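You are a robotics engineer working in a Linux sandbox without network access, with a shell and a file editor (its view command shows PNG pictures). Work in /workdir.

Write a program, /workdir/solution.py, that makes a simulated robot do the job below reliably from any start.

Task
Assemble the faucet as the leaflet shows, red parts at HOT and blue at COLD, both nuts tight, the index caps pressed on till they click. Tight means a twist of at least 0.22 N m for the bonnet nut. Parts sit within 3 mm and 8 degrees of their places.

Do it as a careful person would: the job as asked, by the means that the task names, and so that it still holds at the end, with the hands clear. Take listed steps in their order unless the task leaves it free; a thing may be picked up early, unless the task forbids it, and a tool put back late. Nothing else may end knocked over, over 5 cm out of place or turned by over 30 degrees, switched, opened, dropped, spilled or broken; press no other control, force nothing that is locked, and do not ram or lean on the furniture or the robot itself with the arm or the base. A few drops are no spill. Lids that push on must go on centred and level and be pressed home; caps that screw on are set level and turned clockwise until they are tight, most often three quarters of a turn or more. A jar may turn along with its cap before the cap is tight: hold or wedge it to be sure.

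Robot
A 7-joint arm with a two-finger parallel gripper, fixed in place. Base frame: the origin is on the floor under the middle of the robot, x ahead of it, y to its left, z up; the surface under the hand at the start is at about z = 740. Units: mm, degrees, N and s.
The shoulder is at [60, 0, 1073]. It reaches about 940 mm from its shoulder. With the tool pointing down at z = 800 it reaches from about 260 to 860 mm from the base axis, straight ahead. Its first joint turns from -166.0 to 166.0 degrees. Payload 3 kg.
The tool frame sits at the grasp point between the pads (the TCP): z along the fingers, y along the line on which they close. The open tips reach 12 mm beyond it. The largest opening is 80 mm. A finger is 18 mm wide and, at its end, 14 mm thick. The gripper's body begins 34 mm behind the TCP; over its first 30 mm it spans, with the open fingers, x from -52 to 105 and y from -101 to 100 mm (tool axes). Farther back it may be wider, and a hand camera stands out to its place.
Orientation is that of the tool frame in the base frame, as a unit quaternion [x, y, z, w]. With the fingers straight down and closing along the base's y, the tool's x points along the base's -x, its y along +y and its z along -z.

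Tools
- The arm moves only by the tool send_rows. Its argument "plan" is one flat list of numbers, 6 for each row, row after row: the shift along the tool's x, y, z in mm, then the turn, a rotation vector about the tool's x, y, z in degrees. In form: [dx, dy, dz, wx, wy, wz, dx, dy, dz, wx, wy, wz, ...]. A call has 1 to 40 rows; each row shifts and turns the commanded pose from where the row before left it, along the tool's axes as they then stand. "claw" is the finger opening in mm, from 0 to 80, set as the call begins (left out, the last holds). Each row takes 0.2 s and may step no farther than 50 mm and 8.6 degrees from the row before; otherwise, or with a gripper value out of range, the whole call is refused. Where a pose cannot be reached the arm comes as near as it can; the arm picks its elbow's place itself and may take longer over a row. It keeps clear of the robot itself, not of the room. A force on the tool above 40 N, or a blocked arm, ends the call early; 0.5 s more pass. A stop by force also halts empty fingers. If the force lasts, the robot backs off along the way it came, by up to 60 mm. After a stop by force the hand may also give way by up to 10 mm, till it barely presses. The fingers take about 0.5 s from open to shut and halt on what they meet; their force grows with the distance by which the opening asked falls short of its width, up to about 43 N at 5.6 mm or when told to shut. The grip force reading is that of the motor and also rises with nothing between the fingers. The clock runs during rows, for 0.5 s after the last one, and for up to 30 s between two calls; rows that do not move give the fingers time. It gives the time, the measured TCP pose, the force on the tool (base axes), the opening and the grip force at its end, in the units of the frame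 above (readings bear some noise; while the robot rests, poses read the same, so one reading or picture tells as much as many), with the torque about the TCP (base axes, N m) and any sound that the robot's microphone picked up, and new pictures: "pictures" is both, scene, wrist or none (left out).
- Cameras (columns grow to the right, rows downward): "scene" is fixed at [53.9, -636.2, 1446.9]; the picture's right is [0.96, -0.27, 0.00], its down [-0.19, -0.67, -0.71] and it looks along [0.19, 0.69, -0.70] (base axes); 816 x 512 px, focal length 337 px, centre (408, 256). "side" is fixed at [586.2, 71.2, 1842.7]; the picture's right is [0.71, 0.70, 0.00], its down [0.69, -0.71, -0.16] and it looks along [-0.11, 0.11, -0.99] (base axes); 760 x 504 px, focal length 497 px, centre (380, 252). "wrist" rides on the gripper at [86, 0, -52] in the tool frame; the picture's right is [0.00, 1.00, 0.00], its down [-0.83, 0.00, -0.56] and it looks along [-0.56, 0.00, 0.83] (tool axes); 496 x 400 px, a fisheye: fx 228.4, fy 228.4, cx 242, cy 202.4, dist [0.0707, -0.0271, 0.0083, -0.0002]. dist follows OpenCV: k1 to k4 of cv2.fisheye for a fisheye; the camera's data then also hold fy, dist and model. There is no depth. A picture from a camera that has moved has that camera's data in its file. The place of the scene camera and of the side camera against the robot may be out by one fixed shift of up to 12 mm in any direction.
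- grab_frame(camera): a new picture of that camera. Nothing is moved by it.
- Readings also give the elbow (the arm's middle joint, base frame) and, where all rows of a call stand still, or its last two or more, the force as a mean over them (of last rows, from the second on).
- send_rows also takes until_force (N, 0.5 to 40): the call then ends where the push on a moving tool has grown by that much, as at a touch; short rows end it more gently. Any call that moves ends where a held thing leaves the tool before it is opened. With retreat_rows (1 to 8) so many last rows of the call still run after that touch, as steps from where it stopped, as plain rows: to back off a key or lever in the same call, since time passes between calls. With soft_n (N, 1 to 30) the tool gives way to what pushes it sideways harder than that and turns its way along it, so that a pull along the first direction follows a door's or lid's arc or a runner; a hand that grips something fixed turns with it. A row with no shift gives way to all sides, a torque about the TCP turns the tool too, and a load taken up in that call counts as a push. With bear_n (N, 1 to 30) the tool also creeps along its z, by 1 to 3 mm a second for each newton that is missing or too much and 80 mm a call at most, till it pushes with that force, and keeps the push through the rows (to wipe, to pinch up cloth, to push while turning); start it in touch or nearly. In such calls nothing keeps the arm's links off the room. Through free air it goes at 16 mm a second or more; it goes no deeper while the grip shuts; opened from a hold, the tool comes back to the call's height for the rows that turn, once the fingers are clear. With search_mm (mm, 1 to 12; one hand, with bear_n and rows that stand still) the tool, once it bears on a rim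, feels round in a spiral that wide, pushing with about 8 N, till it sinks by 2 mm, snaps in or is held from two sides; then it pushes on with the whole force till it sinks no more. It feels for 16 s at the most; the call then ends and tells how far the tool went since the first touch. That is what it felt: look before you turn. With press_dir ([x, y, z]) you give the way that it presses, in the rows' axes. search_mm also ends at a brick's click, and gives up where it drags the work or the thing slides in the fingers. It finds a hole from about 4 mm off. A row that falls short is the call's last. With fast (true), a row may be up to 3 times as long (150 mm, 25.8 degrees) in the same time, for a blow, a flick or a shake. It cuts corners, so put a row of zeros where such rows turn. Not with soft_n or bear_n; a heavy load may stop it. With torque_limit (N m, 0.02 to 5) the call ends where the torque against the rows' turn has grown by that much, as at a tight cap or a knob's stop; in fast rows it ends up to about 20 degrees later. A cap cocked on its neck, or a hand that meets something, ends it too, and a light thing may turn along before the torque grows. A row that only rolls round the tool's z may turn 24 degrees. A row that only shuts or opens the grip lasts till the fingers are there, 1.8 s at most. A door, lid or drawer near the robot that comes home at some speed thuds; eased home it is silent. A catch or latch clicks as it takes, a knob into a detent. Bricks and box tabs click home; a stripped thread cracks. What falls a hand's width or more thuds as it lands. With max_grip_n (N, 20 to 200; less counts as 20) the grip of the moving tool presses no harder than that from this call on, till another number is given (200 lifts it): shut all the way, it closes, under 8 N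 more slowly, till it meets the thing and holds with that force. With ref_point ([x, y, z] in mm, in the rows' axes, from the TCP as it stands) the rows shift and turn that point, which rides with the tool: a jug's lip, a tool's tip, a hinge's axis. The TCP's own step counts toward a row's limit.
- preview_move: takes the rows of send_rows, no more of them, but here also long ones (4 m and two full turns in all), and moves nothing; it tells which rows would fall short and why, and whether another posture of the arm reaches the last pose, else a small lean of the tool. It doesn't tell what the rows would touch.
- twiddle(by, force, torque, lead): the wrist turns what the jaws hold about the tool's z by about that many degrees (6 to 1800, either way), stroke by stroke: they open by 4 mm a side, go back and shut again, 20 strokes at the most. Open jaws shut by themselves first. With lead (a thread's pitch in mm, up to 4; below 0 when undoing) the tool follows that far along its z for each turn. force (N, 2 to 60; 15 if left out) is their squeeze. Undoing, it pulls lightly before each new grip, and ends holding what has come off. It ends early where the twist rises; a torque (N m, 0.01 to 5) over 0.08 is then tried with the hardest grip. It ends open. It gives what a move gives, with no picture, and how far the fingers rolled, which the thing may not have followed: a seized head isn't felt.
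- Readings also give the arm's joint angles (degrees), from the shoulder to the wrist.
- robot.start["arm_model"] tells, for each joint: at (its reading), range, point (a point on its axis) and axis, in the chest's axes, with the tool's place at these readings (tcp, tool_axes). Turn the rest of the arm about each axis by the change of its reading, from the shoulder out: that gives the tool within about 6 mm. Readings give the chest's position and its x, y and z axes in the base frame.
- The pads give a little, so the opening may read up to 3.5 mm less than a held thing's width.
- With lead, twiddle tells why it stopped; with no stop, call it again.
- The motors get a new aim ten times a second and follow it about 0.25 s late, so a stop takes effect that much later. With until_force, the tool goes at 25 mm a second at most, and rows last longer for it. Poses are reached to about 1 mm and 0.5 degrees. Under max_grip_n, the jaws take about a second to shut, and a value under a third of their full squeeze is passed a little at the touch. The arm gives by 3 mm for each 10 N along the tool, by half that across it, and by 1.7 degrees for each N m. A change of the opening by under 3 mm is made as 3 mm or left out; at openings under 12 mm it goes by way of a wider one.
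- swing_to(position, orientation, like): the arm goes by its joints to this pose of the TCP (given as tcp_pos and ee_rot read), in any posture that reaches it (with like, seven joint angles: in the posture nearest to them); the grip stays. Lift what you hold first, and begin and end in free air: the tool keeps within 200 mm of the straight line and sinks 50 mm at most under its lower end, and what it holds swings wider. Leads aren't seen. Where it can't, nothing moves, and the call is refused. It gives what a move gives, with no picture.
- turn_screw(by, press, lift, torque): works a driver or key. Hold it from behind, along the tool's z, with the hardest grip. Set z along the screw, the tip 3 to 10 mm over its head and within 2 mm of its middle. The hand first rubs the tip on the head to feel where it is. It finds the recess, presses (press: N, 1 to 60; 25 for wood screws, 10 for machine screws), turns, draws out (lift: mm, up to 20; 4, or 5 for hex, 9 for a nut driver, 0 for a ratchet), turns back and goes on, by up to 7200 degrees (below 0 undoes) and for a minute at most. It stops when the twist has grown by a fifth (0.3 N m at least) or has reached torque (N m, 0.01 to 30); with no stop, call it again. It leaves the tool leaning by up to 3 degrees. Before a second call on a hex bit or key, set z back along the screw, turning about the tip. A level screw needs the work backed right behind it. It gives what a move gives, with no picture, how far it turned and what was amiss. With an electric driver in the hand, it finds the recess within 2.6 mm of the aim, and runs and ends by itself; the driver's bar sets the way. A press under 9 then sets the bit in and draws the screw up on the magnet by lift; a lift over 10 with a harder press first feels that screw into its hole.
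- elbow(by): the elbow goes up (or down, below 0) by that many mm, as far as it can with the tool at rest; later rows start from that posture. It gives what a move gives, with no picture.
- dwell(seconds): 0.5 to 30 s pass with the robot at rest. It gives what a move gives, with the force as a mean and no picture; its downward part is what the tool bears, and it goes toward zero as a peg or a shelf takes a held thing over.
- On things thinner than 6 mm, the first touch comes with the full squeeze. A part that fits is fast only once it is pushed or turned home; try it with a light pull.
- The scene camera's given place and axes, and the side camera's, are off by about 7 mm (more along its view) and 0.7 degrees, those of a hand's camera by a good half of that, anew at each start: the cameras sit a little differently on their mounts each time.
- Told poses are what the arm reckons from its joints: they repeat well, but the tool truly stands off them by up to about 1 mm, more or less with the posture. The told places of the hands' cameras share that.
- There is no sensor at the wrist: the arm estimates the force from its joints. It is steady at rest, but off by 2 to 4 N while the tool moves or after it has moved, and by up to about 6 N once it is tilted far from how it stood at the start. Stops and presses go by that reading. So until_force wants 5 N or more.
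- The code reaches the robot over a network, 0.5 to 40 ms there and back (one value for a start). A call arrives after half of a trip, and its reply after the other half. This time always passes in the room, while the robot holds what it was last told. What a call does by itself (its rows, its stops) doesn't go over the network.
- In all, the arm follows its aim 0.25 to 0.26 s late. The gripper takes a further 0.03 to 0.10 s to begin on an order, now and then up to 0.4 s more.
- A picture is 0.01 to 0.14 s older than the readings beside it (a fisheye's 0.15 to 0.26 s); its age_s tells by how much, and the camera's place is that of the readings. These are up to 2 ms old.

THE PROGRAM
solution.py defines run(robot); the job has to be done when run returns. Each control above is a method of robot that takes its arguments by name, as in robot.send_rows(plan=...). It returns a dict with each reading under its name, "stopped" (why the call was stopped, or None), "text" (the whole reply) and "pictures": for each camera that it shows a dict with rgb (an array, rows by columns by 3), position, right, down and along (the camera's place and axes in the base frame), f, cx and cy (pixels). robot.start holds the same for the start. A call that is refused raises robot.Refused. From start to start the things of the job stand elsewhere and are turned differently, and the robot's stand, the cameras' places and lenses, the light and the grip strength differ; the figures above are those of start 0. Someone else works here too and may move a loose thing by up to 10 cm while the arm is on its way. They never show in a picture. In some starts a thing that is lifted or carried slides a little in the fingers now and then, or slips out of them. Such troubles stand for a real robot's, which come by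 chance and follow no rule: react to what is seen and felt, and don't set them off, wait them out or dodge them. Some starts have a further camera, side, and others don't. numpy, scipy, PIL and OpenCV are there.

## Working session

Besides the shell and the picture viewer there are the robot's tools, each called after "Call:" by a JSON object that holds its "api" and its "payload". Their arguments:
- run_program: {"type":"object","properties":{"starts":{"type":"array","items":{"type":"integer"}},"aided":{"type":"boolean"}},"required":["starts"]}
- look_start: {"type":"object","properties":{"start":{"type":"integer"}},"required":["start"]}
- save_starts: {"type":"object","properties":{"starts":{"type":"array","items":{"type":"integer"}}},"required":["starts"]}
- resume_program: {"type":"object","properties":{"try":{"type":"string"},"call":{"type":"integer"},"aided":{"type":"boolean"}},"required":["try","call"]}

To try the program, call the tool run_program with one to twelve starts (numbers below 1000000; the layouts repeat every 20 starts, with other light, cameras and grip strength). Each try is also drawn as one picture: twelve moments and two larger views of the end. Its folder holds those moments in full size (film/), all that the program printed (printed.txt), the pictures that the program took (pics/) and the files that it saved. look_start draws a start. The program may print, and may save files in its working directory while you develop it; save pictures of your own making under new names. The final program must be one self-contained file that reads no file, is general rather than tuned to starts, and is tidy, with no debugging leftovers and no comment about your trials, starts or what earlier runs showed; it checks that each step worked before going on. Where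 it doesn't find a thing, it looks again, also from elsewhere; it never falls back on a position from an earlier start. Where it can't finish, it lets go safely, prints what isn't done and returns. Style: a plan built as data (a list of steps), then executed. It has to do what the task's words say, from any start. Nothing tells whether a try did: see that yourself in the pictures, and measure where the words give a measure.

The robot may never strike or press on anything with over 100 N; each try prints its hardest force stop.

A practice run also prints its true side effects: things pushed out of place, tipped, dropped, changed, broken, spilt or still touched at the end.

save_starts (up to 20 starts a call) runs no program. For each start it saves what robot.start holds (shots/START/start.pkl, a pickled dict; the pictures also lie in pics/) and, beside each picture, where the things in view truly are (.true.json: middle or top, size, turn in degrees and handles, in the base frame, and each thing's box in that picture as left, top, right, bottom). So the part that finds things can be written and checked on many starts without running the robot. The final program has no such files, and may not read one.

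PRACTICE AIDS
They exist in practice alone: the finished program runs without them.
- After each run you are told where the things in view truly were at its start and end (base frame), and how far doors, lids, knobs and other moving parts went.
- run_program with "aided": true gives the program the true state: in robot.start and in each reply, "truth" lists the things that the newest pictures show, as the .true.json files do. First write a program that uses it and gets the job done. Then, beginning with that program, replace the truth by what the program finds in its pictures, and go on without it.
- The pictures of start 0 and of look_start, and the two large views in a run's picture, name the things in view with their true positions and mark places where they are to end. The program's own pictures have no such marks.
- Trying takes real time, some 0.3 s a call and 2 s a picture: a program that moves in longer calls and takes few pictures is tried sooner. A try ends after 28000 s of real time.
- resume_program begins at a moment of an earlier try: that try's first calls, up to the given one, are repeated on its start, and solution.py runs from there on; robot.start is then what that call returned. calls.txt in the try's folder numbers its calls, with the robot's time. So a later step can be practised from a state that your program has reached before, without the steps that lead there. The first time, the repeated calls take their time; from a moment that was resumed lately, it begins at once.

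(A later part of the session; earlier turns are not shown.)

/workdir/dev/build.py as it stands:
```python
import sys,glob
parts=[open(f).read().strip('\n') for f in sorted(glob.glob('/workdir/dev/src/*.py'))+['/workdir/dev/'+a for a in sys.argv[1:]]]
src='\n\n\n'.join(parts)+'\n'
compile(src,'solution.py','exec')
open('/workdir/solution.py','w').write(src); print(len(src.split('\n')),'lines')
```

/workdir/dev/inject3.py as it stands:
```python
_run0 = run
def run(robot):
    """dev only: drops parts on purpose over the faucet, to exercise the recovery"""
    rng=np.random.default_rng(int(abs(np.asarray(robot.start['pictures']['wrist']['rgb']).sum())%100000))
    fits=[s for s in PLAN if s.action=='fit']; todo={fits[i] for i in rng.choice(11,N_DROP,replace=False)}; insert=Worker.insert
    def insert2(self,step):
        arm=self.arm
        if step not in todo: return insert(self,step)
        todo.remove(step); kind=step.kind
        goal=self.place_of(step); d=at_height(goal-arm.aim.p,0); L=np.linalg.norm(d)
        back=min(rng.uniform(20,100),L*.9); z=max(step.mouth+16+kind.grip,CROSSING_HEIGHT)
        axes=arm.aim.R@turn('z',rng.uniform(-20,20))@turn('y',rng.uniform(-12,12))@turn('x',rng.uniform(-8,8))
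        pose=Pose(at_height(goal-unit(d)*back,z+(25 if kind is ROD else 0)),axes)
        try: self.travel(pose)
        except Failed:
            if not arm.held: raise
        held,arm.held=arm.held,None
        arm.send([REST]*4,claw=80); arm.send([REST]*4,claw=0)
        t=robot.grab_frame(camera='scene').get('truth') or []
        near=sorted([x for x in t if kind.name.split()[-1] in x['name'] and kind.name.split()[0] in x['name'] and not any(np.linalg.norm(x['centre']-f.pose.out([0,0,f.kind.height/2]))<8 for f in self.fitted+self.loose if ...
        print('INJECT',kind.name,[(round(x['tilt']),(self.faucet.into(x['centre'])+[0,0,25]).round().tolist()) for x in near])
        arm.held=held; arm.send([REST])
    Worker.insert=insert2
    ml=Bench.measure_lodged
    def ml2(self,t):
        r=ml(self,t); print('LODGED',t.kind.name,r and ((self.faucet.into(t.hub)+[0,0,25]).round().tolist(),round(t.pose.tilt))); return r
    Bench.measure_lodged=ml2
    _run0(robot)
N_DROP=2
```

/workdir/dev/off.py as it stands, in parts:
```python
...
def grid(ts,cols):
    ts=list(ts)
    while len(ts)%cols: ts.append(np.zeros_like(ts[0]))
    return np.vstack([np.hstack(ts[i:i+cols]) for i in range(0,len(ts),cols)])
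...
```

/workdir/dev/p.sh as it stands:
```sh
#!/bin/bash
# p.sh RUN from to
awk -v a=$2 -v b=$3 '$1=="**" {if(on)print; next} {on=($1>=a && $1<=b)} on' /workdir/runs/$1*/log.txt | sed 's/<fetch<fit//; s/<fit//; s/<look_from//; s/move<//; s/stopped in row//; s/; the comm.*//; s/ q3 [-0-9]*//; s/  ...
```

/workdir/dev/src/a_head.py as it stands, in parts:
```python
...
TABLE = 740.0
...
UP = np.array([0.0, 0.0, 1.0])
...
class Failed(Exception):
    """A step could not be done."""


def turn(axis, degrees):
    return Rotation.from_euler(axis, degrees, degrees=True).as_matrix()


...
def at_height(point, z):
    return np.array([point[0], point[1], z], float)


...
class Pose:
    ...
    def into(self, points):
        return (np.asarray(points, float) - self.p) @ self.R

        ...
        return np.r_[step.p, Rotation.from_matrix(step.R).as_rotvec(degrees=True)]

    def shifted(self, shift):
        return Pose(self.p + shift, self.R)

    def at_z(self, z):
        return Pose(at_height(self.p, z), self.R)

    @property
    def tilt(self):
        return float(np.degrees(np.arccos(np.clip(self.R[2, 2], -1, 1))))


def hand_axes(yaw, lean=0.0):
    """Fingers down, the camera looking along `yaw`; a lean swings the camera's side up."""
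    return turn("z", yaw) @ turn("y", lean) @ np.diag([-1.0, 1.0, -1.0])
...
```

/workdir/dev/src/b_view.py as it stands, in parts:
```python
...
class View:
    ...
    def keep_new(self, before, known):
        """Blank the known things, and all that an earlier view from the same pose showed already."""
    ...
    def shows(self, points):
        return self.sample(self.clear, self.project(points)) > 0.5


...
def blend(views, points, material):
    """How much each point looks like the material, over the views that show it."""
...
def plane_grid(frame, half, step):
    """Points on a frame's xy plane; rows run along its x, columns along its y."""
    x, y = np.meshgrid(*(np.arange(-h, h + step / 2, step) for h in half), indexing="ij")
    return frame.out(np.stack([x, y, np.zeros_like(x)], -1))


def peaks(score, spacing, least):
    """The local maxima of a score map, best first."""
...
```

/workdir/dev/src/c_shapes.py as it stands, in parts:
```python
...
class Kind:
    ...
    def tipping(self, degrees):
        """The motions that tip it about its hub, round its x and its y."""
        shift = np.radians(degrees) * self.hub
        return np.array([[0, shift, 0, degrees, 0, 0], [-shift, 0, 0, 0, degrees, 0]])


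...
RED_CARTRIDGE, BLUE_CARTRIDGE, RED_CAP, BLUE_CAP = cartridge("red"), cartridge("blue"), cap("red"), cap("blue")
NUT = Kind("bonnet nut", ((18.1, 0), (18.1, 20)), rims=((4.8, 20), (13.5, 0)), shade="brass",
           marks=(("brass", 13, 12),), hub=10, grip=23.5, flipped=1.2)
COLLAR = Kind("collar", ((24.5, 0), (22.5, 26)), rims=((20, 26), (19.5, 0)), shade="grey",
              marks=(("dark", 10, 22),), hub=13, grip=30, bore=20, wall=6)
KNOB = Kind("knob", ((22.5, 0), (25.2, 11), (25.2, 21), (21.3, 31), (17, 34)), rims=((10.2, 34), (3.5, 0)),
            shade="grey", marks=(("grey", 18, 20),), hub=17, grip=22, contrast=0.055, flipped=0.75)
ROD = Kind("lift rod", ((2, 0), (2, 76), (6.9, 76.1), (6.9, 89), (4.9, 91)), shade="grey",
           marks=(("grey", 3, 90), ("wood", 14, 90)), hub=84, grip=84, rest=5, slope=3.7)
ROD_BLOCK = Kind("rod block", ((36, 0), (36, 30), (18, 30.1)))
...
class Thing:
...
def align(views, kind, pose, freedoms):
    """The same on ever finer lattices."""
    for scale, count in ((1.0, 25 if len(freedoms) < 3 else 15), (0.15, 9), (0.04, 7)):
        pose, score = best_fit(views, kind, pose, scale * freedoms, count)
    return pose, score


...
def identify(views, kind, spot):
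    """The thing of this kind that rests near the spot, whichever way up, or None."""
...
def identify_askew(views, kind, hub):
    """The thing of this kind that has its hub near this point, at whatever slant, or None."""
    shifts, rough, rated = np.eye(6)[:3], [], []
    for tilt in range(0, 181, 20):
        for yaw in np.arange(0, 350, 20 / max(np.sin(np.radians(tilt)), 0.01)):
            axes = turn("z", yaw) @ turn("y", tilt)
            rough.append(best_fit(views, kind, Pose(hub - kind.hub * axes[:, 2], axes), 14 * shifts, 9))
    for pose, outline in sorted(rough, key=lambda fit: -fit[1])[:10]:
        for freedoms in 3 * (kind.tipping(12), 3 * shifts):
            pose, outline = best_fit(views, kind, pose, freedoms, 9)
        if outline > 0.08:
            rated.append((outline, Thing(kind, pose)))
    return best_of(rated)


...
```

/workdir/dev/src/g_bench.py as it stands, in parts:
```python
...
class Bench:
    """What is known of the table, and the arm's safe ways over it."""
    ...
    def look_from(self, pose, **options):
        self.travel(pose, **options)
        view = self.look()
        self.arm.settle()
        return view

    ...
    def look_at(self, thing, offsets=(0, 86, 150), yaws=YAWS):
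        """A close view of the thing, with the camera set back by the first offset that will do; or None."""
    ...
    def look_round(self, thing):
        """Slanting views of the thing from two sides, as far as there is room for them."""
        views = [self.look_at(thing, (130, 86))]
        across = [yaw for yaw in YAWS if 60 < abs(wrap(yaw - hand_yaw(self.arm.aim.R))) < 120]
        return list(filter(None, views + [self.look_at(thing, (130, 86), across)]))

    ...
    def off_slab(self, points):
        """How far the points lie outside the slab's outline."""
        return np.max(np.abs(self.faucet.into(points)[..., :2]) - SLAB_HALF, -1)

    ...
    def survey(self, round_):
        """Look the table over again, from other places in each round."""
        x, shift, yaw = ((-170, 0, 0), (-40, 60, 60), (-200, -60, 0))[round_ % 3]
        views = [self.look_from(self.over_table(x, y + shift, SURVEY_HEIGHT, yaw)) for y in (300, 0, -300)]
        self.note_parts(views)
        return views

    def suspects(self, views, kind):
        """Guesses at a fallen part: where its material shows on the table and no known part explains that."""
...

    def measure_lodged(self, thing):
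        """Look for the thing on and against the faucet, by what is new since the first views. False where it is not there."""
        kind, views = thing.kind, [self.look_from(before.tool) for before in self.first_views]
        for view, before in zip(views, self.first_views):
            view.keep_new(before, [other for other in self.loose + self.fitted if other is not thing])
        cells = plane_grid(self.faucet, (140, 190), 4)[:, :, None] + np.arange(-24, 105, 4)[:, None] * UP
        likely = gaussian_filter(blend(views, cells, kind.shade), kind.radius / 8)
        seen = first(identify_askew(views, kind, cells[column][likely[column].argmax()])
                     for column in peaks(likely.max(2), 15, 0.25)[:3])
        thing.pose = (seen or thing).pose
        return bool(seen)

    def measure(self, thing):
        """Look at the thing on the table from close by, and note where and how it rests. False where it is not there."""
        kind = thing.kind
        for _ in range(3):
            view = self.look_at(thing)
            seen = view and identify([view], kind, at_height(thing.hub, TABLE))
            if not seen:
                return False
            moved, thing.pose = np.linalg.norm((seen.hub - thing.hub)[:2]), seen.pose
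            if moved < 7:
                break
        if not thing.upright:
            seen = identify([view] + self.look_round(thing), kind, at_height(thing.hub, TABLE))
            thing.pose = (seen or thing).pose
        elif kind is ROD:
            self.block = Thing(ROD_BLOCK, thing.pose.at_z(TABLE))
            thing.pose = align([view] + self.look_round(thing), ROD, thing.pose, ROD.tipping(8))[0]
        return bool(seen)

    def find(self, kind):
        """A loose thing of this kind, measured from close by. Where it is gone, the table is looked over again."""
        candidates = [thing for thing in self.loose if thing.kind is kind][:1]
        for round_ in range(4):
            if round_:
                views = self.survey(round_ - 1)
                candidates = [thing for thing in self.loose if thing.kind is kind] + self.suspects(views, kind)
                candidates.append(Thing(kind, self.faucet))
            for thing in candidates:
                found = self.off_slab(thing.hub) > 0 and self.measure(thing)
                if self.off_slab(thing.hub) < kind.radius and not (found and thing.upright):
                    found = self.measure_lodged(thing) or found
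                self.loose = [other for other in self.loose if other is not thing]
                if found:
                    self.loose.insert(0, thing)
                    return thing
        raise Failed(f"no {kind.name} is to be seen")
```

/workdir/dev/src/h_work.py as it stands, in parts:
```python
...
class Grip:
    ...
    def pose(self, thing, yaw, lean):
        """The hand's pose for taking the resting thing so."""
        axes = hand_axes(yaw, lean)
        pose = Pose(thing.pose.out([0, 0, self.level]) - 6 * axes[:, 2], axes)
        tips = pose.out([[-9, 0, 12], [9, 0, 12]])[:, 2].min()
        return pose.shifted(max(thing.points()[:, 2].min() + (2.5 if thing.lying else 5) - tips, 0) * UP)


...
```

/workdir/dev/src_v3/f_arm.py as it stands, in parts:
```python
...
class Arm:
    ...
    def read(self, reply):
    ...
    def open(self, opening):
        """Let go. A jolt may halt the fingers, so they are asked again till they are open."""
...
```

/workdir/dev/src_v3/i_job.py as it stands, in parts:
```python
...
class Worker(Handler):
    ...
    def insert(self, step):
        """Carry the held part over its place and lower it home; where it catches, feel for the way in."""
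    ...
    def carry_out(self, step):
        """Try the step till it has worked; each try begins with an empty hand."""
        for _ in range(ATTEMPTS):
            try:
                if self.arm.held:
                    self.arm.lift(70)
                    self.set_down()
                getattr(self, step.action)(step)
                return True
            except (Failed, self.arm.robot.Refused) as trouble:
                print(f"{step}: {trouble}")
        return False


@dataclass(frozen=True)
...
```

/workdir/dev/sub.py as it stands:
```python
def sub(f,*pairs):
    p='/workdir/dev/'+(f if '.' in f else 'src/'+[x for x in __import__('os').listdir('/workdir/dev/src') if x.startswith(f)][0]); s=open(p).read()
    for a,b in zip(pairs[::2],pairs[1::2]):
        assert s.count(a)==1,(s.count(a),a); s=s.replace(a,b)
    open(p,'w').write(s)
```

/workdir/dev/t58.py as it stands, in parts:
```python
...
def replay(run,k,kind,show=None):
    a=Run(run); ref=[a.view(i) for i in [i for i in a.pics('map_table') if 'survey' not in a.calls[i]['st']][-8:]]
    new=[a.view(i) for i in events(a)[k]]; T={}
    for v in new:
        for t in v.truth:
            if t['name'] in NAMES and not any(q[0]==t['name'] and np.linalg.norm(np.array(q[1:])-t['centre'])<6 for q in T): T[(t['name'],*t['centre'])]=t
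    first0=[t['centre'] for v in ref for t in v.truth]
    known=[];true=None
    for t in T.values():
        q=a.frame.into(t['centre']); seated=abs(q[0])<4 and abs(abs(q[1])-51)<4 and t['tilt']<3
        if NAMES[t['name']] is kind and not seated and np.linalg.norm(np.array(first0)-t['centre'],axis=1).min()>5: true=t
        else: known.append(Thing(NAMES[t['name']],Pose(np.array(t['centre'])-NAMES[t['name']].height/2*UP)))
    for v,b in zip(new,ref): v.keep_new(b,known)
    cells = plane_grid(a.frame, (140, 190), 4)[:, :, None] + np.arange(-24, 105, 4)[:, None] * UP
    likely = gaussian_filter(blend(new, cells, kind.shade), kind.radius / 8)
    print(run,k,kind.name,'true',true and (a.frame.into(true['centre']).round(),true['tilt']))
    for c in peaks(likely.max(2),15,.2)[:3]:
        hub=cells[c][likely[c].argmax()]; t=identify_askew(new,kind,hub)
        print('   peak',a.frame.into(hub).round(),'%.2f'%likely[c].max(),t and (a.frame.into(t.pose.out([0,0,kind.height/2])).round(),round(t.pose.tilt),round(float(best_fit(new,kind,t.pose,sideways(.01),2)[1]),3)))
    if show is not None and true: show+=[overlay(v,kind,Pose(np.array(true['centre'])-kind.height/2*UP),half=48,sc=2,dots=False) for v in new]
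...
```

View /workdir/dev/v.png

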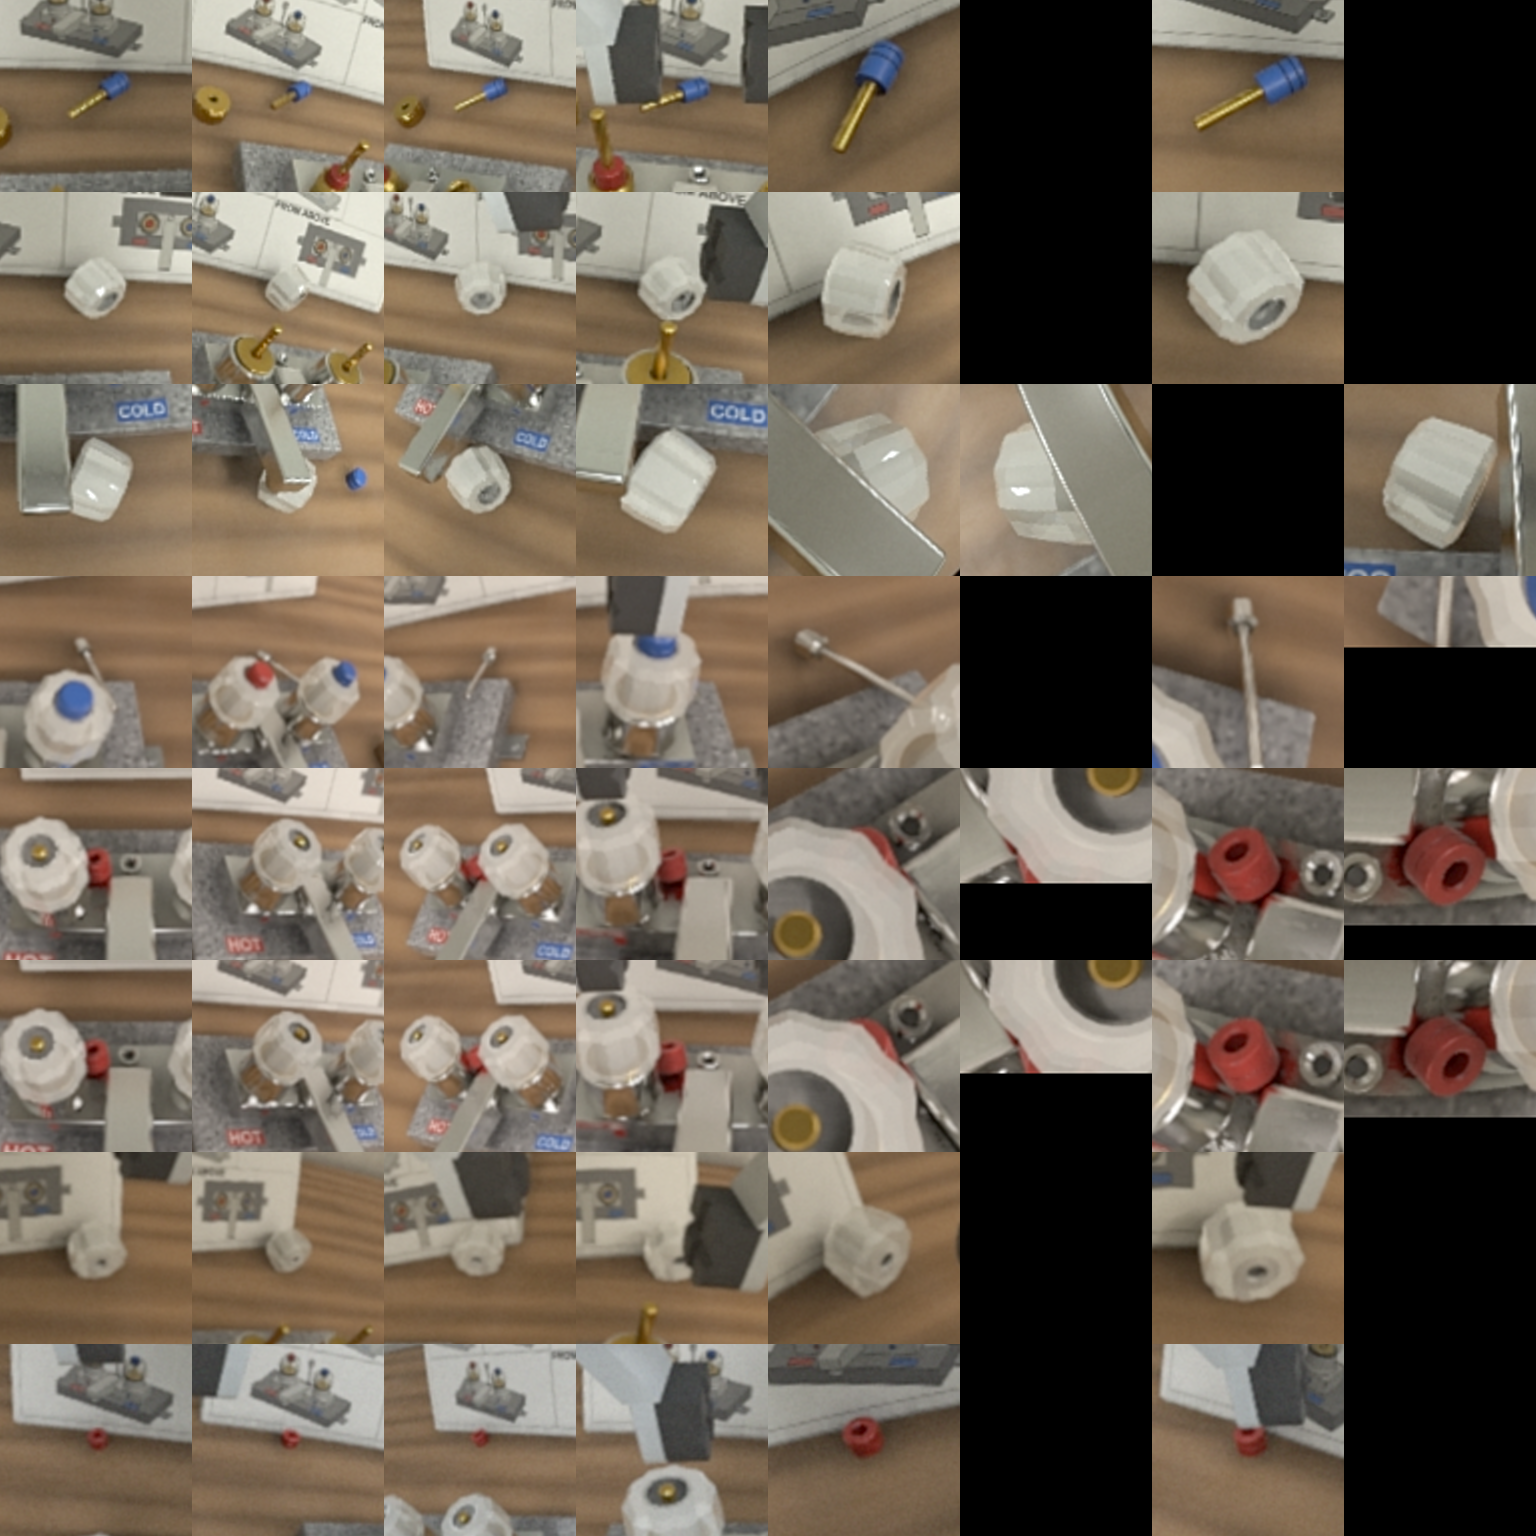

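```bash
cd /workdir/dev; cat > e.py <<'E'
from sub import sub
s=open('src/g_bench.py').read()
a=s.index('    def measure_lodged')
s=s[:a]+'''    def measure(self, thing):
        """Look at the thing on the table from close by, and note where and how it rests. False where it is not there."""
        kind = thing.kind
        for _ in range(3):
            view = self.off_slab(thing.hub) > 0 and self.look_at(thing)
            seen = view and identify([view], kind, at_height(thing.hub, TABLE))
            if not seen:
                return False
            moved, thing.pose = np.linalg.norm((seen.hub - thing.hub)[:2]), seen.pose
            if moved < 7:
                break
        if not thing.upright:
            seen = identify([view] + self.look_round(thing), kind, at_height(thing.hub, TABLE))
            thing.pose = (seen or thing).pose
        elif kind is ROD:
            self.block = Thing(ROD_BLOCK, thing.pose.at_z(TABLE))
            thing.pose = align([view] + self.look_round(thing), ROD, thing.pose, ROD.tipping(8))[0]
        return bool(seen)

    def search_faucet(self, kind):
        """A part that fell on the faucet or near it, found by what is new since the first views; or None."""
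        views = [self.look_from(before.tool) for before in self.first_views]
        for view, before in zip(views, self.first_views):
            view.keep_new(before, self.loose + self.fitted)
        cells = plane_grid(self.faucet, (220, 240), 4)[:, :, None] + np.arange(-24, 105, 4)[:, None] * UP
        likely = gaussian_filter(blend(views, cells, kind.shade), kind.radius / 8)
        for column in peaks(likely.max(2), 15, 0.25)[:3]:
            hub = cells[column][likely[column].argmax()]
            lodged = self.off_slab(hub) < kind.extent and identify_askew(views, kind, hub)
            fallen = Thing(kind, Pose(at_height(hub, TABLE)))
            if lodged or self.measure(fallen):
                return lodged or fallen
        return None

    def guesses(self, kind):
        """Where a part may be: where it was noted, and then wherever survey after survey points to."""
        yield from [thing for thing in self.loose if thing.kind is kind][:1]
        for round_ in range(4):
            views = self.survey(round_)
            yield from [thing for thing in self.loose if thing.kind is kind] + self.suspects(views, kind)
            yield Thing(kind, self.faucet)

    def find(self, kind):
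        """A loose thing of this kind, measured from close by."""
        for guess in self.guesses(kind):
            thing = guess if self.measure(guess) else None
            self.loose = [other for other in self.loose if other is not guess]
            if self.off_slab(guess.hub) < kind.extent and not (thing and thing.upright):
                thing = self.search_faucet(kind) or thing
            if thing:
                self.loose.insert(0, thing)
                return thing
        raise Missing(f"no {kind.name} is to be seen")
'''
open('src/g_bench.py','w').write(s)
sub('a','''    """A step could not be done."""
''','''    """A step could not be done."""


class Missing(Failed):
    """Nor can it be at another try, for a part is nowhere to be found."""
''')
sub('c','''    @property
    def width(self):''','''    @property
    def extent(self):
        """How far it reaches from its hub."""
        return max(np.hypot(radius, z - self.hub) for radius, z in self.profile)

    @property
    def width(self):''',
'''    shifts, rough, rated = np.eye(6)[:3], [], []
    for tilt in range(0, 181, 20):
''','''    views, shifts, rough, rated = [view for view in views if view.shows(hub)], np.eye(6)[:3], [], []
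    for tilt in range(0, 181, 20) if len(views) > 2 else ():
''')
sub('i','''                print(f"{step}: {trouble}")
''','''                print(f"{step}: {trouble}")
                if isinstance(trouble, Missing):
                    break
''')
E
python e.py; sed -i 's/r.pics(.measure_lodged.)/[i for i in r.pics() if "measure_lodged" in r.calls[i]["st"] or "search_faucet" in r.calls[i]["st"] and "measure" not in r.calls[i]["st"]]/; s/(140, 190)/(220, 240)/' t58.py; python t58.py; ./p.sh 045_start212 305 345 200 | grep -v "^3.. .* look<look_at" | cut -c1-190
```

```text
045_start213 0 blue cartridge true (array([147.,  42., -15.]), 90)
   peak [156.  24. -12.] 0.81 (array([146.,  43., -15.]), 91, 0.092)
   peak [ 88. -60.  68.] 0.22 None
   peak [ 56. -96. 104.] 0.22 None
045_start213 1 knob true (array([145., -69.,   0.]), 90)
   peak [152. -68. -24.] 0.82 (array([147., -68.,  -5.]), 145, 0.073)
   peak [-12.  -8.   8.] 0.26 None
045_start213 2 knob true (array([-92., -35.,   0.]), 90)
   peak [-92. -36.   0.] 0.67 (array([-92., -34.,  -4.]), 173, 0.073)
   peak [-40.  32. -24.] 0.28 None
   peak [-12.  -8.   8.] 0.27 None
045_start217 2 lift rod true (array([ 67., -89.,   0.]), 115)
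   peak [100. -84. -12.] 0.55 None
   peak [-16. -20.  24.] 0.51 None
   peak [ 56. -88.  -8.] 0.49 None
045_start218 1 red cap true (array([15., 22., 32.]), 155)
   peak [16. 20. 24.] 0.41 None
045_start218 5 red cap true (array([15., 22., 32.]), 155)
   peak [16. 20. 24.] 0.41 (array([14., 22., 33.]), 161, 0.081)
045_start212 0 knob true (array([ 180., -116.,    0.]), 90)
   peak [ 180. -120.  -24.] 0.75 (array([ 180., -115.,   -6.]), 138, 0.082)
   peak [ -8. -12.   0.] 0.26 None
   peak [-44.  24. -24.] 0.26 None
045_start219 0 red cap true (array([183.,  97., -18.]), 180)
   peak [188.  96. -24.] 0.89 (array([186.,  96., -20.]), 43, 0.103)
   peak [ 56. 168. 104.] 0.22 None
305 528.1 look<measure_lodged<ml2<find [ 413.8 -369.9 879.1] tw 186 ln 0 o 61.1/0 F [-1. -0.1 -0.7] Tz -0.29 
** LODGED knob False
306 548.8 travel<survey<find [ 665.8 -117.3 1031.7] tw -34 ln 0 o 61.1/0 F [-1.7 0.9 -1.4] Tz -0.07 
307 549.5 look<survey<find [ 665.7 -117.3 1031.9] tw -34 ln 0 o 61.1/0 F [-1.7 1. -1.4] Tz -0.08 
308 551.5 travel<survey<find [ 452.2 -328.2 1031.8] tw -5 ln 0 o 61.1/0 F [-1.2 1.7 -1. ] Tz -0.05 
309 552.2 look<survey<find [ 452.4 -328. 1032. ] tw -5 ln 0 o 61.1/0 F [-1.1 1.7 -1.3] Tz -0.05 
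310 555.0 travel<survey<find [ 240.4 -540.2 1030.5] tw 27 ln 0 o 61.1/0 F [-0.8 1.8 -0.2] Tz -0.18 
311 556.4 look<survey<find [ 239.6 -540.6 1030.6] tw 27 ln 0 o 61.1/0 F [-0.9 2.2 -0.4] Tz -0.17 
312 562.0 travel<look_at<measure<find [ 626.9 -547.1 882.1] tw 84 ln 0 o 61.1/0 F [-1.7 -0.1 -0.5] Tz 0.00 
314 567.1 travel<come_down<pick [ 563.7 -596.4 806.4] tw 10 ln 0 o 61.1/0 F [-1.3 -0.5 1. ] Tz -0.09 
315 567.9 look<come_down<pick [ 563.5 -596.3 806.2] tw 10 ln 0 o 61.1/0 F [-1.5 -1. 1.1] Tz -0.10 
316 570.8 lower<come_down<pick [ 564. -596.7 761.7] tw 10 ln 0 o 61.1/0 F [-2.4 0.7 -0.9] Tz -0.07 
317 572.2 shut<take<pick [ 564. -596.7 761.5] tw 10 ln 0 o 50.4/36 F [-2.2 0.8 -1.1] Tz -0.12 
318 573.3 lift<pick [ 563.7 -596.5 806.3] tw 10 ln 0 o 50.4/36 F [-1.1 -0.5 -2.1] Tz -0.07 held knob off [ 1.1 -0. -8.2] tilt 90/90 
319 574.0 look<pick [ 563.9 -596.6 806.2] tw 10 ln 0 o 50.4/36 F [-1.1 -0.4 -1.9] Tz -0.09 held knob off [ 1.3 -0.1 -8.3] tilt 90/90 
320 579.5 lower<pick [ 563.9 -596.8 761.4] tw 10 ln 0 o 50.4/36 F [-2.3 -0.6 -1.5] Tz -0.01 held knob off [ 0.1 0.1 -6.4] tilt 90/64 23: touch
321 580.6 open<let_go<pick [ 563.9 -596.9 761.4] tw 10 ln 0 o 61.6/0 F [-2.2 -0.7 -1.6] Tz 0.01 
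322 582.1 let_go<pick [ 563.8 -596.6 835.5] tw 10 ln 0 o 61.6/0 F [-1.9 1.1 -1.1] Tz -0.17 
** fit the knob at HOT: the knob slid in the fingers and was put back
323 585.1 travel<look_at<measure<find [ 627.3 -545.1 883.8] tw 84 ln 0 o 61.6/0 F [-2.4 0.7 -1.7] Tz -0.11 
325 590.3 travel<come_down<pick [ 565.8 -590.7 806.2] tw 9 ln 0 o 61.6/0 F [-1.3 1.3 -1.3] Tz -0.05 
326 591.0 look<come_down<pick [ 565.7 -590.9 805.7] tw 9 ln 0 o 61.6/0 F [-1.4 1. -1.8] Tz -0.01 
327 593.8 lower<come_down<pick [ 565.4 -590.8 761.5] tw 9 ln 0 o 61.6/0 F [-2.5 -0.3 0.7] Tz 0.07 
328 595.1 shut<take<pick [ 565.7 -590.7 761.5] tw 9 ln 0 o 50.4/36 F [-2.3 -0.2 0.2] Tz 0.01 
329 596.2 lift<pick [ 565.5 -590.9 806.2] tw 9 ln 0 o 50.4/36 F [-2.3 0.4 -2. ] Tz -0.05 held knob off [-2.4 0.1 -7.3] tilt 90/90 
330 597.0 look<pick [ 565.4 -591. 806.8] tw 9 ln 0 o 50.4/36 F [-2.3 0.8 -2. ] Tz -0.11 held knob off [-2.4 0.3 -7.7] tilt 90/90 
331 602.1 lower<pick [ 565.2 -590.9 761.9] tw 9 ln 0 o 50.4/36 F [-1.7 1. 1.8] Tz -0.01 held knob off [ -1. 0.3 -11.1] tilt 90/58 
332 603.5 open<let_go<pick [ 565.3 -590.7 760.9] tw 9 ln 0 o 61.6/0 F [-2.1 0.5 0. ] Tz 0.01 
333 604.8 let_go<pick [ 565.4 -590.6 834.8] tw 9 ln 0 o 61.6/0 F [-1. -0.5 -1.8] Tz -0.08 
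** fit the knob at HOT: the knob slid in the fingers and was put back
334 607.8 travel<look_at<measure<find [ 630.4 -540.7 882.7] tw 83 ln 0 o 61.6/0 F [-1.8 -0.3 -0.3] Tz -0.17 
336 611.0 travel<look_at<look_round<measure<find [ 526.6 -616.2 883.1] tw 83 ln 0 o 61.6/0 F [ 0.1 0.7 -2.1] Tz -0.04 
338 614.0 travel<look_at<look_round<measure<find [ 524.4 -569.6 882.9] tw 21 ln 0 o 61.6/0 F [-0.9 0.4 -0.8] Tz -0.10 
340 620.4 travel<come_down<pick [ 567. -593. 823.6] tw 11 ln 0 o 61.6/0 F [-0.8 1.6 0.1] Tz -0.22 
341 621.1 look<come_down<pick [ 566.4 -592.1 821.8] tw 11 ln 0 o 61.6/0 F [-0.1 2.2 0.1] Tz -0.12 
342 624.3 lower<come_down<pick [ 566.2 -591.7 771.3] tw 11 ln 0 o 61.6/0 F [-0.7 0.5 -0.1] Tz 0.02 
343 625.6 shut<take<pick [ 566.2 -591.8 771.2] tw 11 ln 0 o 50.7/36 F [-0.9 0.2 -0.4] Tz -0.01 
344 626.9 lift<pick [ 566.4 -592. 815.9] tw 12 ln 0 o 50.7/36 F [-1.5 1.6 -1.2] Tz -0.18 held knob off [ 0.9 -0.2 -0.1] tilt 90/-0 
345 630.9 travel<set_down [ 479.4 -183.7 801.7] tw 54 ln 0 o 50.4/35 F [-2.8 0.2 -0.2] Tz -0.14 held knob off [ 1.1 -0.1 -1.3] tilt 90/-0 
```

```bash
cd /workdir/dev; cat > e.py <<'E'
from sub import sub
sub('c','''    kind: Kind
    pose: Pose
''','''    kind: Kind
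    pose: Pose
    fallen: bool = False  # whether it may rest any way up
''','''        if outline > 0.08:
            rated.append((outline, Thing(kind, pose)))''','''        if outline > 0.07:
            rated.append((outline, Thing(kind, pose, fallen=True)))''')
sub('f','''                thing.pose = Pose(at_height(thing.hub, TABLE))
''','''                thing.pose, thing.fallen = Pose(at_height(thing.hub, TABLE)), True
''')
sub('g','''        if not thing.upright:
            seen = identify([view] + self.look_round(thing), kind, at_height(thing.hub, TABLE))
            thing.pose = (seen or thing).pose
        elif kind is ROD:
            self.block = Thing(ROD_BLOCK, thing.pose.at_z(TABLE))
            thing.pose = align([view] + self.look_round(thing), ROD, thing.pose, ROD.tipping(8))[0]
        return bool(seen)
''','''        if thing.fallen or not thing.upright:
            seen = identify([view] + self.look_round(thing), kind, at_height(thing.hub, TABLE))
            thing.pose = (seen or thing).pose
        if seen and kind is ROD and thing.upright:
            self.block = Thing(ROD_BLOCK, thing.pose.at_z(TABLE))
            thing.pose = align([view] + self.look_round(thing), ROD, thing.pose, ROD.tipping(8))[0]
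        return bool(seen)
''','''Thing(kind, Pose(grid[cell])) for cell in peaks(likely, 15, 0.15)''','''Thing(kind, Pose(grid[cell]), fallen=True) for cell in peaks(likely, 15, 0.15)''',
'''            fallen = Thing(kind, Pose(at_height(hub, TABLE)))
            if lodged or self.measure(fallen):
                return lodged or fallen
''','''            beside = Thing(kind, Pose(at_height(hub, TABLE)), fallen=True)
            if lodged or self.measure(beside):
                return lodged or beside
''')
E
python e.py; sed -i 's/best_fit(new,kind/best_fit([v for v in new if v.shows(hub)],kind/' t58.py; cat > t59.py <<'E'
from t58 import *
for e in (('045_start217',2,ROD),('045_start218',1,RED_CAP),('045_start218',2,RED_CAP),('045_start214',0,KNOB),('045_start214',1,KNOB),('045_start214',1,ROD),('045_start214',1,COLLAR),('045_start215',0,NUT),('045_start216',0,KNOB),('045_start216',3,KNOB),('045_start216',3,ROD),('045_start218',3,ROD),('045_start218',3,BLUE_CAP),('045_start217',1,COLLAR)): replay(*e)
E
python t59.py
```

```text
045_start217 2 lift rod true (array([ 67., -89.,   0.]), 115)
   peak [100. -84. -12.] 0.55 (array([ 69., -90.,  -1.]), 112, 0.073)
   peak [-16. -20.  24.] 0.51 None
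   peak [ 56. -88.  -8.] 0.49 None
045_start218 1 red cap true (array([15., 22., 32.]), 155)
   peak [16. 20. 24.] 0.41 (array([14., 23., 33.]), 161, 0.078)
045_start218 2 red cap true (array([15., 22., 32.]), 155)
   peak [16. 20. 24.] 0.41 (array([14., 23., 33.]), 161, 0.076)
045_start214 0 knob true (array([-681.,  355., -740.]), 90)
   peak [ -4. -12.   8.] 0.23 None
045_start214 1 knob true (array([-681.,  355., -740.]), 90)
   peak [ -8. -12.  12.] 0.22 None
045_start214 1 lift rod true None
   peak [-12. -20.  28.] 0.44 None
   peak [48. 64.  0.] 0.42 None
   peak [-220.  192.    8.] 0.31 None
045_start214 1 collar true None
   peak [ -4. -12.  12.] 0.23 None
045_start215 0 bonnet nut true (array([-829.,   30., -747.]), 90)
045_start216 0 knob true (array([-292.,  268., -748.]), 0)
   peak [ -8. -16.   8.] 0.23 None
045_start216 3 knob true (array([-292.,  268., -748.]), 0)
   peak [ -8. -16.   4.] 0.24 None
045_start216 3 lift rod true None
   peak [-32.  24.  36.] 0.45 None
   peak [-16. -20.  28.] 0.45 None
   peak [52. 56. -4.] 0.36 None
045_start218 3 lift rod true None
   peak [52.  8. -4.] 0.53 None
   peak [ 48. 112.  -4.] 0.51 None
   peak [-16. -24.  20.] 0.49 None
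045_start218 3 blue cap true None
045_start217 1 collar true (array([-186.,  -13.,  -12.]), 0)
   peak [-188.  -12.  -24.] 0.37 (array([-189.,  -14.,  -13.]), 177, 0.209)
   peak [ -4. -16. -24.] 0.22 None
```

```bash
cd /workdir/dev; python - <<'E'
s=open('inject3.py').read()
a=s.index('    ml=Bench'); b=s.index('    _run0(robot)')
s=s[:a]+'''    ml=Bench.search_faucet
    def ml2(self,k):
        t=ml(self,k)
        if t: print('LODGED',(self.faucet.into(t.hub)+[0,0,25]).round().tolist(),round(t.pose.tilt))
        return t
    Bench.search_faucet=ml2
'''+s[b:]
open('inject3.py','w').write(s)
E
python build.py inject3.py log.py
```

```text
1545 lines
```

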